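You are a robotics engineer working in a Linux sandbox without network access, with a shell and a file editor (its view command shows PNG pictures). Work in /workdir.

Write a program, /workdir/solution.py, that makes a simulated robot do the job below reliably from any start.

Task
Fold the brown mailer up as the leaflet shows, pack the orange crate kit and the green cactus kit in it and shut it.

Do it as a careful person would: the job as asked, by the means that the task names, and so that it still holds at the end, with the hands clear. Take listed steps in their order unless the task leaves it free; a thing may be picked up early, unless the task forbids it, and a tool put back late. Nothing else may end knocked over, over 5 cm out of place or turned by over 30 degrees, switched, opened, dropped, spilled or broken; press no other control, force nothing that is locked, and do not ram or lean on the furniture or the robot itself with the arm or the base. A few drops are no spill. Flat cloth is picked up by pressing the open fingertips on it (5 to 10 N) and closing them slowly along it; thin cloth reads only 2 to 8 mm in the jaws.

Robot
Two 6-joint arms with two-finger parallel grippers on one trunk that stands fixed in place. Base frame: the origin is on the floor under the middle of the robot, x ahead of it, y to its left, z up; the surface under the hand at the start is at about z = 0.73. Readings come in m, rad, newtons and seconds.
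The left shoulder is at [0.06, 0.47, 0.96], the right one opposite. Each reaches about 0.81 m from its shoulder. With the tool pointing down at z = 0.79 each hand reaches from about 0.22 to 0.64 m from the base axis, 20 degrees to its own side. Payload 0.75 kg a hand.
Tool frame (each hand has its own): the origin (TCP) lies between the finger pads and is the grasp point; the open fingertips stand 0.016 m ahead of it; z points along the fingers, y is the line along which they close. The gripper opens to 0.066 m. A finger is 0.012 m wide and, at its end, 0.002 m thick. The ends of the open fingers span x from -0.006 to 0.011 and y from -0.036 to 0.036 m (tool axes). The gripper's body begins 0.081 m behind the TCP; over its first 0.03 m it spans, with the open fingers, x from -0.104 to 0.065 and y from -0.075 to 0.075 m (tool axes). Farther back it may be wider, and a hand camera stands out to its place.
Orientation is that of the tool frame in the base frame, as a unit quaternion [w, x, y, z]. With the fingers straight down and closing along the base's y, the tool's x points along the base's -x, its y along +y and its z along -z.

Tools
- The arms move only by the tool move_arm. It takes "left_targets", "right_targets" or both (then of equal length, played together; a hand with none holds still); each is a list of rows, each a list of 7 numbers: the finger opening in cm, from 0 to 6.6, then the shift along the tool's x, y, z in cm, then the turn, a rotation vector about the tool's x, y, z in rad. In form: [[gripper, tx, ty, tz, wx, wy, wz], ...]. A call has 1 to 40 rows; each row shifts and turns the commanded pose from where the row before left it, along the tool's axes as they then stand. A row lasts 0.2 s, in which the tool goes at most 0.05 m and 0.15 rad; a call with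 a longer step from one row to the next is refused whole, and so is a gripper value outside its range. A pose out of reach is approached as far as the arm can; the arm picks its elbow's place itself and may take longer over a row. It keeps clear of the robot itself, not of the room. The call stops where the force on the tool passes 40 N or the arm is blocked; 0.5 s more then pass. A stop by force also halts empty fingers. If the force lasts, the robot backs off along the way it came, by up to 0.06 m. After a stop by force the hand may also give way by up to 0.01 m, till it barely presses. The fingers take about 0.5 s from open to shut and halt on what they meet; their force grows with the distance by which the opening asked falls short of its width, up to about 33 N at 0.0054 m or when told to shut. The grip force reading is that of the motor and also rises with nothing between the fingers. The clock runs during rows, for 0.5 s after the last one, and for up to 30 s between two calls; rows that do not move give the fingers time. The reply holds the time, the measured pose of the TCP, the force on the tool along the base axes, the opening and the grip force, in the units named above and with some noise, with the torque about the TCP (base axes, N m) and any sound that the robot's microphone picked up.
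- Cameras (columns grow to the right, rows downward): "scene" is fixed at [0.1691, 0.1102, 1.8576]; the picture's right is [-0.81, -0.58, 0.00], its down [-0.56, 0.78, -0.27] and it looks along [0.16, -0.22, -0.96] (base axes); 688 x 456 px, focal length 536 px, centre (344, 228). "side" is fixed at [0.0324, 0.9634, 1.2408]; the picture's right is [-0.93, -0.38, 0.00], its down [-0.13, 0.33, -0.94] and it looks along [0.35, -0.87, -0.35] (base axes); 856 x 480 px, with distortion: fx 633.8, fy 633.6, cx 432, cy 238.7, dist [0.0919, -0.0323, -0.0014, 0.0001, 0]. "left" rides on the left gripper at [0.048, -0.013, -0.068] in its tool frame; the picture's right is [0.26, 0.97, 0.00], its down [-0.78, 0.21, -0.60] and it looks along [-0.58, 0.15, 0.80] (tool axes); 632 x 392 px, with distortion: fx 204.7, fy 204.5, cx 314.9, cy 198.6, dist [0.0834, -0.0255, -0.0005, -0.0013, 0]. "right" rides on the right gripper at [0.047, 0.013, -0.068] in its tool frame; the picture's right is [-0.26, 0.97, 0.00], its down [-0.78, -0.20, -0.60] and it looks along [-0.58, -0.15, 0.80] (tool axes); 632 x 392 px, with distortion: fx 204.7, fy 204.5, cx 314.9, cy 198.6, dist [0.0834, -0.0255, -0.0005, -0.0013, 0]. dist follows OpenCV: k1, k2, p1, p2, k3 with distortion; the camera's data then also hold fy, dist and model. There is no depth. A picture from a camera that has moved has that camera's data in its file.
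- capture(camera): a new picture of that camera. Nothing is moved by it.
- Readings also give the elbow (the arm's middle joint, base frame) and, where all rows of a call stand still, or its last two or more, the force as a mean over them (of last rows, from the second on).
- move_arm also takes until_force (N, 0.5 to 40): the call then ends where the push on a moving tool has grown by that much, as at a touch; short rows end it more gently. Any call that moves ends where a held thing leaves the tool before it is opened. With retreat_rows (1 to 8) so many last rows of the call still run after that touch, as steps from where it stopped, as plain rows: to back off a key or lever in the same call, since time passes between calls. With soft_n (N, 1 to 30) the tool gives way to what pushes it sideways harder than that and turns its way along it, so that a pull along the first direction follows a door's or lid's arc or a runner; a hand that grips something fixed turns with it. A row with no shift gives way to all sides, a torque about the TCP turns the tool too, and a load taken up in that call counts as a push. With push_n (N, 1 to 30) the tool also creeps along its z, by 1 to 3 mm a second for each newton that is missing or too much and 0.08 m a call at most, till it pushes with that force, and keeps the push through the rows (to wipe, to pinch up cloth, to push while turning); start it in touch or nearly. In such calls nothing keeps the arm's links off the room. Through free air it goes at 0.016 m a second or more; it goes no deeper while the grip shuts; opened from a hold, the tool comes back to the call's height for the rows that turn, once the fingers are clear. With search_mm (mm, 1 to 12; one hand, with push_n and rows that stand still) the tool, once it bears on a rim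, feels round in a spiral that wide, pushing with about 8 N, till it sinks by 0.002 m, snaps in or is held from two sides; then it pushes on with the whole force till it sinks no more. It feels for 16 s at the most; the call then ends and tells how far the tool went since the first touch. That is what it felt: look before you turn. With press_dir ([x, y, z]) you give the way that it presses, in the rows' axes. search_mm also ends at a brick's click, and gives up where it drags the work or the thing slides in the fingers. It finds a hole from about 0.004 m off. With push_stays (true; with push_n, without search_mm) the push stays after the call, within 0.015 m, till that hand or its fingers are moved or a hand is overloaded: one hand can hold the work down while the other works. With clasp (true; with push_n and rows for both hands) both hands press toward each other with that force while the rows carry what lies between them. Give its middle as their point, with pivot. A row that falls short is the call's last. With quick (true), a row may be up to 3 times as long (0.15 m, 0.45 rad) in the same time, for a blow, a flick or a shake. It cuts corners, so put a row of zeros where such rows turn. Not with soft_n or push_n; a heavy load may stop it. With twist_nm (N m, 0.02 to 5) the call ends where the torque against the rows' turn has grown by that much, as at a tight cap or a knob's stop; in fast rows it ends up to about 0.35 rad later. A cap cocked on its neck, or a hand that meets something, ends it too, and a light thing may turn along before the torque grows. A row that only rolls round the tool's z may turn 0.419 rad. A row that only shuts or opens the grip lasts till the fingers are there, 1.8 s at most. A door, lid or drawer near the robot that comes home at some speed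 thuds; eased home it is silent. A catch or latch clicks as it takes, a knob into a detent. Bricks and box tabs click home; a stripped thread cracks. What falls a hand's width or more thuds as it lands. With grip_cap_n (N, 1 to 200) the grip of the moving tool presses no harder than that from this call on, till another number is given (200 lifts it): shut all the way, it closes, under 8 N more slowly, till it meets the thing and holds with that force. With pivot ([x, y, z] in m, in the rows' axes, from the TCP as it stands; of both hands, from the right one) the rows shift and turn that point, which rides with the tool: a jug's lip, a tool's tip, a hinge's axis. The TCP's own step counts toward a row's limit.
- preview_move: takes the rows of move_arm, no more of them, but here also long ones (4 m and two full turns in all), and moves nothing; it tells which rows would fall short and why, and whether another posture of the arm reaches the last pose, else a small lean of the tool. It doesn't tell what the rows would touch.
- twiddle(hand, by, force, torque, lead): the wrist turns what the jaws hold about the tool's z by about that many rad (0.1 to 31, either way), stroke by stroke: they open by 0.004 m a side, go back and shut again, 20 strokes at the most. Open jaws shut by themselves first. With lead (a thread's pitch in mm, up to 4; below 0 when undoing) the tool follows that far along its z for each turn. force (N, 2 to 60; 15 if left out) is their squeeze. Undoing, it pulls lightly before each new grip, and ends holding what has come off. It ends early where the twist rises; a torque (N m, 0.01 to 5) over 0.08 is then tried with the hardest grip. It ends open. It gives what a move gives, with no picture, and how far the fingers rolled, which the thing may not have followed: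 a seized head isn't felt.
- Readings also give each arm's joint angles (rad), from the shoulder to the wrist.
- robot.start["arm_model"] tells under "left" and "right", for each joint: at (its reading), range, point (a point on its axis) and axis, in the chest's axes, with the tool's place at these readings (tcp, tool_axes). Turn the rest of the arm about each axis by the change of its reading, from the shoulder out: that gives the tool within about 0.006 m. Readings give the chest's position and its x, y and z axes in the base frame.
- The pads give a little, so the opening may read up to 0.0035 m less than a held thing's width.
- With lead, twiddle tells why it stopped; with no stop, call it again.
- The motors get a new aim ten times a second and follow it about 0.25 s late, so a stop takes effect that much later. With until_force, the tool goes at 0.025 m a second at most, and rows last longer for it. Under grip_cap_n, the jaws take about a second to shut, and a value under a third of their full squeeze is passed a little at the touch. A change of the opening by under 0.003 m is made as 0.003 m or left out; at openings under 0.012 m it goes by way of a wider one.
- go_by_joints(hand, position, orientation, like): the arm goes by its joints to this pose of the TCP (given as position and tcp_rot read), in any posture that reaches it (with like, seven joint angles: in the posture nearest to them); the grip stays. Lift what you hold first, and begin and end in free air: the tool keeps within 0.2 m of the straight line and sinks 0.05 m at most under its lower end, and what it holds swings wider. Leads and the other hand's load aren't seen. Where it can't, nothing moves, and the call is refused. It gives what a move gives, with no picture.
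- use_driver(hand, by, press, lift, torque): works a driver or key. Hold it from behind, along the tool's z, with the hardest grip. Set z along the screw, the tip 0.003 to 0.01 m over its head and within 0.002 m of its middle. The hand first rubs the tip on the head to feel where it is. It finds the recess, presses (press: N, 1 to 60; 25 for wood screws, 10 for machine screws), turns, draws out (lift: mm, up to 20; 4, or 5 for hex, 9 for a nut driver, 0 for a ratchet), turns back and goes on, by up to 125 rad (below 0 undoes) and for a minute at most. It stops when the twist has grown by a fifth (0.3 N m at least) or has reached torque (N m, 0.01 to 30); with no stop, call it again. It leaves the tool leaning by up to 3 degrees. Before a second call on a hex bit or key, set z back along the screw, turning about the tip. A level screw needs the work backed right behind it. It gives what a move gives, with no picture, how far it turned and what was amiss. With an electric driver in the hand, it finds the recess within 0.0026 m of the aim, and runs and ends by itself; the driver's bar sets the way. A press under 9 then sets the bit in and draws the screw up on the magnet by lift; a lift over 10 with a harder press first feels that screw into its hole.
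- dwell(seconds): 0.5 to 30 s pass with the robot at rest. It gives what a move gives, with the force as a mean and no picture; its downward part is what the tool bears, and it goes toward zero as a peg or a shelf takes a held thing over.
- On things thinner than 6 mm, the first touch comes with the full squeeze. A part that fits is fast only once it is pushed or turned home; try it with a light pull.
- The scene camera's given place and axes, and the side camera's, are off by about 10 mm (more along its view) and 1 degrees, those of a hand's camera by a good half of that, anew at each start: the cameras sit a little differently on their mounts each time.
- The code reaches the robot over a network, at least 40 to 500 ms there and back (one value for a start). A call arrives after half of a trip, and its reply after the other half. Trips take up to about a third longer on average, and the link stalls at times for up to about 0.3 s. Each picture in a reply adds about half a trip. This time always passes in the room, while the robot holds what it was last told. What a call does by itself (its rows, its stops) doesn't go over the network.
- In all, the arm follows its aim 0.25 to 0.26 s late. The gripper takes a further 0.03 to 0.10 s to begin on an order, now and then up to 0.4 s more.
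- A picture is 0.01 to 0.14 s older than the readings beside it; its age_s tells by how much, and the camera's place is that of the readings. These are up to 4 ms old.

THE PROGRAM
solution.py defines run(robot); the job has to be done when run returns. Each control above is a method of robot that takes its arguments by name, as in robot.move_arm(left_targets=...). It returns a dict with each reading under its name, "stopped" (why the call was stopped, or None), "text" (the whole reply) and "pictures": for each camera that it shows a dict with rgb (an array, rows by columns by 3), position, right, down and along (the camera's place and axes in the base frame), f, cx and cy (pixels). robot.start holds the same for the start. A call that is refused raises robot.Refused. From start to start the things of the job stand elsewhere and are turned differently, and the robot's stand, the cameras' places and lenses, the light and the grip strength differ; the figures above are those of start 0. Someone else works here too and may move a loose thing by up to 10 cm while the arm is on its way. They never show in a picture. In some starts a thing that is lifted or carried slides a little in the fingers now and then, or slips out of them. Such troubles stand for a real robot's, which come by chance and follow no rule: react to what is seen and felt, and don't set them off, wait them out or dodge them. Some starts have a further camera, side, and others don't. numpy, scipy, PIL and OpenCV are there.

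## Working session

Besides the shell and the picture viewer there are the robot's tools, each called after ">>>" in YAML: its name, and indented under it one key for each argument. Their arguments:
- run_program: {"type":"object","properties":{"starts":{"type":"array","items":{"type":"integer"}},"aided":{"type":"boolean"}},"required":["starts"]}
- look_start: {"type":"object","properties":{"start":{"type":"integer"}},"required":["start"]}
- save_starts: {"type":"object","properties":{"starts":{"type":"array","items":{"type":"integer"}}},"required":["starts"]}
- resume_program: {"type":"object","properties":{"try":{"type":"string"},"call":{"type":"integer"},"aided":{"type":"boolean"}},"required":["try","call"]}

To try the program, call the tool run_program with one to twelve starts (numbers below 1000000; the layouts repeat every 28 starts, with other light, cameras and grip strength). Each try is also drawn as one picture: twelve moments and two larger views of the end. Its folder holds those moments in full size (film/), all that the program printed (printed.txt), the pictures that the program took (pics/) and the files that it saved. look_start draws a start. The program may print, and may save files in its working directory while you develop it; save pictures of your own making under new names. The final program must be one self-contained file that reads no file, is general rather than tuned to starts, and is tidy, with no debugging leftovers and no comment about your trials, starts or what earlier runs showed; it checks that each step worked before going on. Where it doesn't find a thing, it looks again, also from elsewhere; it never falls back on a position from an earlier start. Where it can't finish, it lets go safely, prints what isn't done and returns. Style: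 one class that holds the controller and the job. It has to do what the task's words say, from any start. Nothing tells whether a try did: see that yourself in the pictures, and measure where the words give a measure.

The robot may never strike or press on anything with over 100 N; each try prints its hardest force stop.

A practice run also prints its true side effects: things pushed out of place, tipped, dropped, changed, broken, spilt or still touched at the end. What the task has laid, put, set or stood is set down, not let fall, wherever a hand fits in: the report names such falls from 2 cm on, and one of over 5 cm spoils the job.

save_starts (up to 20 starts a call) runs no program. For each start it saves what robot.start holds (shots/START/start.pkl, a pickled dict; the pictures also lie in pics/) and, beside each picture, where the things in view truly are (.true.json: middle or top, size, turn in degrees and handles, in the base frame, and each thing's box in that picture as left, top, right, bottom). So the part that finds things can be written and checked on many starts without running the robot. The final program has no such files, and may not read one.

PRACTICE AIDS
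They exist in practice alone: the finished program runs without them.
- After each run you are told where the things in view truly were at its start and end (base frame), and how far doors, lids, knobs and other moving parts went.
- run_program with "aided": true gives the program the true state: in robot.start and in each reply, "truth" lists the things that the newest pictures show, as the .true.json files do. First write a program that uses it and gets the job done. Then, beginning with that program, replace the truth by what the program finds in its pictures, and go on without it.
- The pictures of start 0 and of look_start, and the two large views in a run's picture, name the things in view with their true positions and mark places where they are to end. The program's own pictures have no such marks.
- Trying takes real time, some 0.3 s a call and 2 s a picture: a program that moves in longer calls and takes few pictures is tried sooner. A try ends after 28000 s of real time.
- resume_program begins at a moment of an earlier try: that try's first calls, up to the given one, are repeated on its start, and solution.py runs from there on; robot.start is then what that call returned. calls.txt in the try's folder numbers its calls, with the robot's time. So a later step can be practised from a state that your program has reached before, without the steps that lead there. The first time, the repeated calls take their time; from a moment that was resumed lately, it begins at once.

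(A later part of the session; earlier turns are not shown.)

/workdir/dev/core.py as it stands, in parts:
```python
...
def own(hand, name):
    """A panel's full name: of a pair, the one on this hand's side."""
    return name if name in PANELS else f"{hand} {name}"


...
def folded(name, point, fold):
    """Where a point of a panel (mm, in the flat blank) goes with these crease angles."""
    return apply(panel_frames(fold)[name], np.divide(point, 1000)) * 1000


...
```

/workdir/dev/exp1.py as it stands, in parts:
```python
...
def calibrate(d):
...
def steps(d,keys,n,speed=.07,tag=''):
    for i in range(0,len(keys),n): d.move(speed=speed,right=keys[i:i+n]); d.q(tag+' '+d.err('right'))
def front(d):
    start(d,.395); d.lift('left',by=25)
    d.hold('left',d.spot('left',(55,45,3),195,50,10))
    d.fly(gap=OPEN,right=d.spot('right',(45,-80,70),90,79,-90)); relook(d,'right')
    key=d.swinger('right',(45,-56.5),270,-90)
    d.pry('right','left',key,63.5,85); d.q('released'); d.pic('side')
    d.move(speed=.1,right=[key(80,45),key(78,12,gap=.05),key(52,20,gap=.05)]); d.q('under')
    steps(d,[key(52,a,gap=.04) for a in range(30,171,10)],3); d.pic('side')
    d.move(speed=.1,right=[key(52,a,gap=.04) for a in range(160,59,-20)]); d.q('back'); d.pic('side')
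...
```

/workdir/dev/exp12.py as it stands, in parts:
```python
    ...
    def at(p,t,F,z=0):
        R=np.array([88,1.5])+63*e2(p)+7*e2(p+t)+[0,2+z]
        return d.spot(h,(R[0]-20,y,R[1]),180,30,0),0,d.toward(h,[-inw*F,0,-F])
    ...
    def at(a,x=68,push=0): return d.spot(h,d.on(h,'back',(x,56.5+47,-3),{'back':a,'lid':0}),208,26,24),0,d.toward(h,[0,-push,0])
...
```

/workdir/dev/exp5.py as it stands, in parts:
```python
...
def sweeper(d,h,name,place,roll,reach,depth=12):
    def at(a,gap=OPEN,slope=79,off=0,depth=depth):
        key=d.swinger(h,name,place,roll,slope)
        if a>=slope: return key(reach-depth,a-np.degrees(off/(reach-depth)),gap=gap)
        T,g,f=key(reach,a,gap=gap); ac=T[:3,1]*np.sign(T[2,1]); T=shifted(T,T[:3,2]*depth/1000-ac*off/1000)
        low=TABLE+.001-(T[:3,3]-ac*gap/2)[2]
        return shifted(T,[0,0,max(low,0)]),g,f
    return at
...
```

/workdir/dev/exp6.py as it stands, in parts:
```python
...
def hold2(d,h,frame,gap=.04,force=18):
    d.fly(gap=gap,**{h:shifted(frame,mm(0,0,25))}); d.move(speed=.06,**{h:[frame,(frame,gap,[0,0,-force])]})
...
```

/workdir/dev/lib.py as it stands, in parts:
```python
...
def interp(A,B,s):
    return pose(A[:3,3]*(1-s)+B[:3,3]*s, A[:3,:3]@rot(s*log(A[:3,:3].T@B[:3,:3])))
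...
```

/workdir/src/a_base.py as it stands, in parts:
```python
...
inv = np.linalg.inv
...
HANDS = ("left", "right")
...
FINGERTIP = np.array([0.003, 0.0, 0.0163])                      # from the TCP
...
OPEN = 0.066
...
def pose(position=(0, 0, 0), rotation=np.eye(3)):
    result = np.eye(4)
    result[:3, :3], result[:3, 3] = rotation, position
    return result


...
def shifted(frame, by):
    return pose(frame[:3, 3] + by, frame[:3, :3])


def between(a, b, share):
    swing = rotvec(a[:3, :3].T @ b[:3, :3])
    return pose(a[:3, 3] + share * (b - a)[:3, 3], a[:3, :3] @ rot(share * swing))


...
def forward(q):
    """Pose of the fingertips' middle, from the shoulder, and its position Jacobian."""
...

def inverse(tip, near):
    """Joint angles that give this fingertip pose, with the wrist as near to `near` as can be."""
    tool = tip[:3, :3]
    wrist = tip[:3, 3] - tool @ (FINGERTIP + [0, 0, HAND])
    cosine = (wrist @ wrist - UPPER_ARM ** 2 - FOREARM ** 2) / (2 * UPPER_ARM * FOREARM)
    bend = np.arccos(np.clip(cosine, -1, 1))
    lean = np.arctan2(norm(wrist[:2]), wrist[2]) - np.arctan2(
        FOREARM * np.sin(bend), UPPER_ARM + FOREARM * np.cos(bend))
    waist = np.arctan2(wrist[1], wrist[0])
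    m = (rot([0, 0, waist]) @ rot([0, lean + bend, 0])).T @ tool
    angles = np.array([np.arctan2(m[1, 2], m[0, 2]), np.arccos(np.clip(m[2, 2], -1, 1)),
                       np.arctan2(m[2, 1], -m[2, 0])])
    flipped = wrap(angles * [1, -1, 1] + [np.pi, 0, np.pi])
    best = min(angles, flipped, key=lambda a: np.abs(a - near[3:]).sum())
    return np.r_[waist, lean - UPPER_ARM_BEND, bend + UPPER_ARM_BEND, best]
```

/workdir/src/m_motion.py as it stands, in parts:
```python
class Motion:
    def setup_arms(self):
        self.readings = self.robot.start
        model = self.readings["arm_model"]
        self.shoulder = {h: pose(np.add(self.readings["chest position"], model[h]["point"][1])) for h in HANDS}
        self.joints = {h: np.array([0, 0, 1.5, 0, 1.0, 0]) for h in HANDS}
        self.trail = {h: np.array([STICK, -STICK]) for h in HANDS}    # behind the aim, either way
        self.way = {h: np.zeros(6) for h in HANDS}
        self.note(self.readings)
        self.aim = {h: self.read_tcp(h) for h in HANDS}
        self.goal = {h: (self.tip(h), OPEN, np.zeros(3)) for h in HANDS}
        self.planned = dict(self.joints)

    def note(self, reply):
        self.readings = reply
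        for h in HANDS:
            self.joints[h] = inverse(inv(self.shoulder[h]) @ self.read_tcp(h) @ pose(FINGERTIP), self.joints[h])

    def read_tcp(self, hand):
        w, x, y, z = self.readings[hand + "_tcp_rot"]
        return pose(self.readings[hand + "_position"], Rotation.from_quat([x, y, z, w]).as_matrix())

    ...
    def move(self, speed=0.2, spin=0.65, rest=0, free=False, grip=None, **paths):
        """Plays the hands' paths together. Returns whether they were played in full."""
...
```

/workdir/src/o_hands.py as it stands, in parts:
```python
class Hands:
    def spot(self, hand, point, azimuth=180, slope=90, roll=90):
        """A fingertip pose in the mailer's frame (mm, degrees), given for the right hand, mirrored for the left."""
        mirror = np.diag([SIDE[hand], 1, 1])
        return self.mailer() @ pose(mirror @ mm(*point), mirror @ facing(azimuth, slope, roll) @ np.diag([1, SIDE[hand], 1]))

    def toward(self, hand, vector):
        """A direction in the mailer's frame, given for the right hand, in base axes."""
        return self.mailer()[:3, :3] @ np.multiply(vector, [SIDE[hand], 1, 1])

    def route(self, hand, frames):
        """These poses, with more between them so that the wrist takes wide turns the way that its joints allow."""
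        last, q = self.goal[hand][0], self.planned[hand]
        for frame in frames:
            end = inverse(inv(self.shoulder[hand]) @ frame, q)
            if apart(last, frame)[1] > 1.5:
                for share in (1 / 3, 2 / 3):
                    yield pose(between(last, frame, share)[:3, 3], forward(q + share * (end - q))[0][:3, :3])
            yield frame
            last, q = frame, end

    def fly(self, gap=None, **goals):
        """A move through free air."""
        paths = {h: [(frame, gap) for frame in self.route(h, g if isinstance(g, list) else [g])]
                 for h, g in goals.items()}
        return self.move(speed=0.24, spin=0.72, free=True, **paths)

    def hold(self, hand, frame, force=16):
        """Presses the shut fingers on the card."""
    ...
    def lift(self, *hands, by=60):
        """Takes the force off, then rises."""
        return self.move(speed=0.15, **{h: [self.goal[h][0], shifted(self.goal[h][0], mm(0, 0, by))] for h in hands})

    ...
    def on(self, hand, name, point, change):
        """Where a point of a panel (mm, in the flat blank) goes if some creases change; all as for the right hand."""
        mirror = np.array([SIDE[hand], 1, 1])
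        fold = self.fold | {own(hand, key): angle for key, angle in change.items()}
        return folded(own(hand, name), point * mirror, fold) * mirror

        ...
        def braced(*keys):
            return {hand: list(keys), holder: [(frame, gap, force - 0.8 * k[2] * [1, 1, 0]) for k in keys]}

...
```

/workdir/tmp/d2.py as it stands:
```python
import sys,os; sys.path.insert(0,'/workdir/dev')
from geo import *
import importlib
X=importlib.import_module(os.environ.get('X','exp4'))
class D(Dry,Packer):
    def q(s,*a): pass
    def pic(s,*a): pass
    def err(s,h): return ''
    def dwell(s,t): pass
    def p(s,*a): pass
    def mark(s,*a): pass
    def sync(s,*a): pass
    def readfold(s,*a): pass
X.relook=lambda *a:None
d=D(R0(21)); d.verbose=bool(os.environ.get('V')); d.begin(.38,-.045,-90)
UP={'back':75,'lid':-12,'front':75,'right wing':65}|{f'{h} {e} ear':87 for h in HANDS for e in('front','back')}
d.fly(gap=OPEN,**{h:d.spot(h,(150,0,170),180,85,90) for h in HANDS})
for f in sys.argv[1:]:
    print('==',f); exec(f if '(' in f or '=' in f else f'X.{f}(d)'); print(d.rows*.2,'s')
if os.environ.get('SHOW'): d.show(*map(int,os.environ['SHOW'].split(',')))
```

```bash
cd /workdir
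python3 - <<'E'
s=open('src/a_base.py').read()
s=s.replace('''def inverse(tip, near):
    """Joint angles that give this fingertip pose, with the wrist as near to `near` as can be."""''','''def inverse(tip, near=None):
    """Joint angles that give this fingertip pose: the wrist bent forward, or as near to `near` as can be."""''')
s=s.replace("    best = min(angles, flipped, key=lambda a: np.abs(a - near[3:]).sum())","    best = angles if near is None else min(angles, flipped, key=lambda a: np.abs(a - near[3:]).sum())")
open('src/a_base.py','w').write(s)
s=open('src/m_motion.py').read()
s=s.replace("""        self.joints = {h: np.array([0, 0, 1.5, 0, 1.0, 0]) for h in HANDS}
""","""        self.joints = {}
""")
s=s.replace("""            self.joints[h] = inverse(inv(self.shoulder[h]) @ self.read_tcp(h) @ pose(FINGERTIP), self.joints[h])
""","""            self.joints[h] = inverse(inv(self.shoulder[h]) @ self.read_tcp(h) @ pose(FINGERTIP),
                                     np.delete(reply[h + "_joint angles"], 2))
""")
open('src/m_motion.py','w').write(s)
s=open('src/o_hands.py').read()
a=s.index("    def route("); b=s.index("    def fly(")
s=s[:a]+'''    def route(self, hand, frames):
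        """These poses, with more between them so that the wrist's joints turn evenly and it never passes straight."""
        back = inv(self.shoulder[hand])
        last = self.goal[hand][0]
        q = inverse(back @ last, self.planned[hand])
        for frame in frames:
            end = inverse(back @ frame)
            count = int(np.abs(end - q)[3:].max() / 0.4) + 1
            for share in np.arange(1, count) / count:
                here, joints = back @ between(last, frame, share), q + share * (end - q)
                for _ in range(6):
                    here[:3, :3] = between(here, forward(joints)[0], 0.6)[:3, :3]
                    joints[:3] = inverse(here)[:3]
                yield self.shoulder[hand] @ pose(here[:3, 3], forward(joints)[0][:3, :3])
            yield frame
            last, q = frame, end

'''+s[b:]
open('src/o_hands.py','w').write(s)
E
python3 dev/build.py
cat > dev/exp13.py <<'E'
from exp12 import *
def edgekey(d,h,phi,t,i,H=0,dz=0,out=0,slope=80,y=0):
    p=d.on(h,'inner',np.array([220,y,0]),{'outer':phi,'top':t,'inner':i})
    T=d.spot(h,p+[out,0,dz],180,slope,90); ac=T[:3,1]*np.sign(T[2,1])
    return shifted(T,ac*OPEN/2),OPEN,d.toward(h,[-H,0,0])
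def crack(d,h,holder=(10,-8,180,70,180),H=3.5):
    o=HANDS[h=='left']; d.sync(); k=lambda *a,**kw:edgekey(d,h,*a,**kw)
    d.fly(gap=OPEN,**{h:d.spot(h,(190,0,110),180,80,90),o:d.spot(o,(holder[0]+5,holder[1],100),*holder[2:])})
    hold2(d,o,d.spot(o,(*holder[:2],3),*holder[2:]))
    d.fly(**{h:k(0,0,0,dz=25,out=7)[0]}); d.move(speed=.04,**{h:[k(0,0,0,dz=-2.5,out=7),k(0,0,0,dz=-2.5,out=1)]})
    braced(d,h,[k(0,0,0,4,-2),k(0,0,0,8,-2)],2,'pressed')
    braced(d,h,[k(0,2,2,8),k(2,4,4,7),k(4,6,6,H+1),k(8,8,8,H),k(12,11,11,H),k(12,15,14,H)],2,'lift')
    braced(d,h,[k(10,25,11,H),k(7,35,11,H),k(4,45,11,H),k(0,56,11,H)],1,'push')
    d.move(speed=.1,**{h:[k(0,56,11),k(0,40,5,out=10,dz=5),k(0,20,0,out=15,dz=10)],o:(*d.goal[o][:2],[0,0,-18])}); d.q('released')
def curl(d,h,top=140):
    d.sync(); d.readfold(own(h,'top'),own(h,'outer'),own(h,'inner')); a0=sum(d.fold[own(h,n)] for n in('top','inner'))+2*d.fold[own(h,'outer')]
    for n in('top','inner','outer'): d.fold[own(h,n)]=0
    at0=sweeper(d,h,'top',0,90,69,14); at=lambda a,**k:at0(a,np.interp(a,[40,100,150],[OPEN,.034,.024]),np.interp(a,[90,150],[79,65]),**k)
    d.move(speed=.1,**{h:[at(a0,off=10,depth=-10),at(a0,off=10)]})
    steps(d,[(*at(a)[:2],d.toward(h,[-np.interp(a,[a0,a0+10,70,110],[0,2.5,2,0]),0,0])) for a in np.linspace(a0,top,12)],3,hand=h,tag='curl')
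    d.move(speed=.12,**{h:[at(a) for a in (110,85,60)]+[at(60,depth=-25)]}); d.q('L')
def test(d):
    calibrate(d); d.sync(True); d.mark('cal')
    for h in HANDS:
        o=HANDS[h=='left']; crack(d,h); curl(d,h); d.lift(o,by=90); d.fly(**{h:d.spot(h,(190,0,130),180,80,90)})
E
cat dev/exp1.py | sed -n 1,59p | grep -n "def " ; sed -n '/^def calibrate/,/^def relook/p' dev/exp1.py
X=exp13 python3 tmp/d2.py "d.readings['right_grasp_force']=0; d.readings['left_grasp_force']=0;d.begin(.297,-.045,-93); d.fold={}" "X.crack(d,'left')" "d.fold={'left top':20,'left inner':0,'left outer':0}" "X.curl(d,'left')" "d.lift('right',by=90)" "X.crack(d,'right')" | cut -c1-200
```

```text
3:def calibrate(d):
17:def relook(d,h):
19:def start(d,x=.345):
23:def steps(d,keys,n,speed=.07,tag=''):
25:def front(d):
34:def scoop(d,upto=150):
41:def back(d):
51:def side(d):
def calibrate(d):
    sc=d.capture('scene'); s,*g=d.find_blank(sc,True); d.state[-3:]=g; d.doubt(.03,5); d.measure_flat(sc)
    pics=[]
    for v in VIEWS:
        d.fly(gap=OPEN,**{h:d.spot(h,*v) for h in HANDS}); d.move(rest=1,**{h:d.goal[h][0] for h in HANDS})
        for h in HANDS: pics.append(d.capture(h))
    for rnd in range(2):
        d.spread=np.diag(SPREAD**2); d.doubt(.03,5)
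        for h in HANDS: d.measure_fingers([p for p in pics if p['camera']==h])
        d.measure_flat(sc); L=[]
        for i,p in enumerate(pics):
            g=d.find_blank(p,False)[1:] if i<2 and rnd==0 else None
            L.append(d.measure_flat(p,g))
        d.p('calib',np.array(L)*100,d.state[-3:]*1000)
def relook(d,h):
== d.readings['right_grasp_force']=0; d.readings['left_grasp_force']=0;d.begin(.297,-.045,-93); d.fold={}
0.0 s
== X.crack(d,'left')
17.8 s
== d.fold={'left top':20,'left inner':0,'left outer':0}
17.8 s
== X.curl(d,'left')
25.6 s
== d.lift('right',by=90)
27.400000000000002 s
== X.crack(d,'right')
45.2 s
```

```bash
cd /workdir; ls dev src; wc -l src/*.py dev/*.py
```

```text
dev:
L
__pycache__
build.py
core.py
dbg.py
exp1.py
exp10.py
exp11.py
exp12.py
exp13.py
exp2.py
exp3.py
exp4.py
exp5.py
exp6.py
exp7.py
exp8.py
exp9.py
flat.py
geo.py
kin.py
lib.py
mock.py
tile.py

src:
a_base.py
b_mailer.py
c_vision.py
l_init.py
m_motion.py
n_seeing.py
o_hands.py
   107 src/a_base.py
    98 src/b_mailer.py
   129 src/c_vision.py
     8 src/l_init.py
    93 src/m_motion.py
   109 src/n_seeing.py
    88 src/o_hands.py
    13 dev/build.py
   640 dev/core.py
    65 dev/dbg.py
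    59 dev/exp1.py
    21 dev/exp10.py
    32 dev/exp11.py
    27 dev/exp12.py
    25 dev/exp13.py
    52 dev/exp2.py
    63 dev/exp3.py
    77 dev/exp4.py
   117 dev/exp5.py
   151 dev/exp6.py
    58 dev/exp7.py
    44 dev/exp8.py
    48 dev/exp9.py
    71 dev/flat.py
   137 dev/geo.py
    16 dev/kin.py
   143 dev/lib.py
    10 dev/mock.py
    18 dev/tile.py
  2519 total
```

```bash
cd /workdir; cat dev/exp13.py; cat dev/exp11.py; cat solution.py
```

```text
from exp12 import *
def edgekey(d,h,phi,t,i,H=0,dz=0,out=0,slope=80,y=0):
    p=d.on(h,'inner',np.array([220,y,0]),{'outer':phi,'top':t,'inner':i})
    T=d.spot(h,p+[out,0,dz],180,slope,90); ac=T[:3,1]*np.sign(T[2,1])
    return shifted(T,ac*OPEN/2),OPEN,d.toward(h,[-H,0,0])
def crack(d,h,holder=(10,-8,180,70,180),H=3.5):
    o=HANDS[h=='left']; d.sync(); k=lambda *a,**kw:edgekey(d,h,*a,**kw)
    d.fly(gap=OPEN,**{h:d.spot(h,(190,0,110),180,80,90),o:d.spot(o,(holder[0]+5,holder[1],100),*holder[2:])})
    hold2(d,o,d.spot(o,(*holder[:2],3),*holder[2:]))
    d.fly(**{h:k(0,0,0,dz=25,out=7)[0]}); d.move(speed=.04,**{h:[k(0,0,0,dz=-2.5,out=7),k(0,0,0,dz=-2.5,out=1)]})
    braced(d,h,[k(0,0,0,4,-2),k(0,0,0,8,-2)],2,'pressed')
    braced(d,h,[k(0,2,2,8),k(2,4,4,7),k(4,6,6,H+1),k(8,8,8,H),k(12,11,11,H),k(12,15,14,H)],2,'lift')
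    braced(d,h,[k(10,25,11,H),k(7,35,11,H),k(4,45,11,H),k(0,56,11,H)],1,'push')
    d.move(speed=.1,**{h:[k(0,56,11),k(0,40,5,out=10,dz=5),k(0,20,0,out=15,dz=10)],o:(*d.goal[o][:2],[0,0,-18])}); d.q('released')
def curl(d,h,top=140):
    d.sync(); d.readfold(own(h,'top'),own(h,'outer'),own(h,'inner')); a0=sum(d.fold[own(h,n)] for n in('top','inner'))+2*d.fold[own(h,'outer')]
    for n in('top','inner','outer'): d.fold[own(h,n)]=0
    at0=sweeper(d,h,'top',0,90,69,14); at=lambda a,**k:at0(a,np.interp(a,[40,100,150],[OPEN,.034,.024]),np.interp(a,[90,150],[79,65]),**k)
    d.move(speed=.1,**{h:[at(a0,off=10,depth=-10),at(a0,off=10)]})
    steps(d,[(*at(a)[:2],d.toward(h,[-np.interp(a,[a0,a0+10,70,110],[0,2.5,2,0]),0,0])) for a in np.linspace(a0,top,12)],3,hand=h,tag='curl')
    d.move(speed=.12,**{h:[at(a) for a in (110,85,60)]+[at(60,depth=-25)]}); d.q('L')
def test(d):
    calibrate(d); d.sync(True); d.mark('cal')
    for h in HANDS:
        o=HANDS[h=='left']; crack(d,h); curl(d,h); d.lift(o,by=90); d.fly(**{h:d.spot(h,(190,0,130),180,80,90)})
from exp10 import *
def grab2(d,h,F=12,sl=29,az=173):
    d.sync(); d.readfold('back','front',own(h,'back ear'),own(h,'front ear'))
    S={'back':1,'front':-1}
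    def edge(w,L,ch={}): return d.on(h,w+' ear',(85+L,S[w]*(56.5+np.interp(L,[28,53],[58.5,44.5])),1.5),ch)
    Ls=np.linspace(10,53,44); span=[edge('back',L)[1]-edge('front',L)[1] for L in Ls]; L=Ls[np.abs(np.subtract(span,71)).argmin()]
    d.p('grab',L,edge('back',L),edge('front',L))
    def at(w,z=0,less=0):
        a,b=[edge(n,L,{n:d.fold[n]*(1-w)+91*w,n+' ear':d.fold[own(h,n+' ear')]*(1-w)+85*w}) for n in S]
        return d.spot(h,(a+b)/2+[-23,0,z],az,sl,0),min(OPEN,(a[1]-b[1]-5-less)/1000)
    d.lift(h,by=95); d.fly(gap=OPEN,**{h:[d.spot(h,(60,0,110),180,50,90),at(0,35)[0],at(0,12)[0]]}); d.pic(h)
    K=[(*at(0),[0,0,-4])]+[(*at(w),[0,0,-7]) for w in(.3,.6,1)]+[(*at(1,less=5),[0,0,-F])]
    d.move(speed=.04,**{h:at(0)}); d.fold.update(back=90,front=90)
    steps(d,K,1,hand=h,tag='grab',speed=.04,rest=2); d.pic(h); d.mark(h+'grab')
def N(d,h,phi,t,i,s,slope,gap=None,Fn=0,Ft=0,y=-14):
    th=phi+t+i; face=slope+23
    A=chain(phi,t,i,s) if th>=face else chain(phi,t,i,62)-(62-s)*e2(face)
    A=A+2*e2(slope-90)*np.interp(th,[150,200],[1,0]); A[1]=max(A[1],3)
    if gap is None: gap=(89.5-A[0])/e2(slope-90)[0]
    m=A+gap/2*e2(slope-90); F=Fn*e2(th+90)+Ft*e2(th)
    return d.spot(h,(m[0],y,m[1]),180,slope,90)@pose(rotation=turn(1,np.interp(slope,[60,80],[0,-15]))),gap/1000,d.toward(h,[F[0],0,F[1]])
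def spiral(d,h):
    d.sync(); d.readfold(own(h,'outer'),own(h,'inner')); p0=d.fold[own(h,'outer')]; i0=d.fold[own(h,'inner')]; k=lambda *a:N(d,h,*a)
    T=k(p0,0,i0,28,45,0)[0]
    d.fly(gap=0,**{h:[d.spot(h,(250,-20,90),180,55,90),shifted(T,d.toward(h,mm(30,0,15))),shifted(T,d.toward(h,mm(12,0,1)))]}); d.fold[own(h,'outer')]=0;d.fold[own(h,'inner')]=0
    i=i0+10
    steps(d,[k(p0,0,i0,28,45,0),k(12,3,i-3,28,45,0),k(25,4,i,28,48,8),k(35,4,i,28,52,20),k(45,4,i,28,55,35),k(58,4,i,28,57,45),k(70,4,i,28,58,55),k(80,4,i,28,58,58),k(90,5,i+2,28,60,60,1)],3,hand=h,tag='up'); d.mark(h+'up')
    i=i0+24
    steps(d,[k(91,12,i-3,30,60,60,2.5,2),k(91,30,i,34,58,62,2.5,2.5),k(91,50,i,38,55,60,2.5,2.5),k(91,70,i,42,60,54,2.2,2.2),k(90,92,i+3,45,70,None,2,2)],1,hand=h,tag='top',rest=1); d.pic(h); d.mark(h+'top')
    steps(d,[k(90,90,72,47,80,None,2,2),k(90,90,82,48,86,None,2,2),k(90,90,90,48,90,None,0,2)],1,hand=h,tag='in',rest=1)
    T,g,F=d.goal[h]; d.move(rest=3,**{h:(T,0,F)}); d.q('shut '+G(d,h)); d.mark(h+'shut')
    d.move(speed=.05,rest=3,**{h:[(T,g) for g in (.016,.022,.03)]}); d.q('opened '+G(d,h)); d.pic(h); d.mark(h+'opened')
import sys; sys.path.insert(0,'/workdir/dev')
from dbg import *
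import exp12 as X
def run(robot):
    d=Dev(robot)
    try:
        d.load('038_start49','rightshut'); d.ncall=168; d.p(d.goal['left'],(inv(d.mailer())@d.goal['left'][0])[:3,3]*1000); X.unhand(d,'right'); d.mark('hooked'); X.ridgepress(d,'right')
        if 'click' not in d.heard: X.upright(d,'right'); X.ridgepress(d,'right',(10,18,25,30))
    except RuntimeError: pass
    finally: d.save()
```

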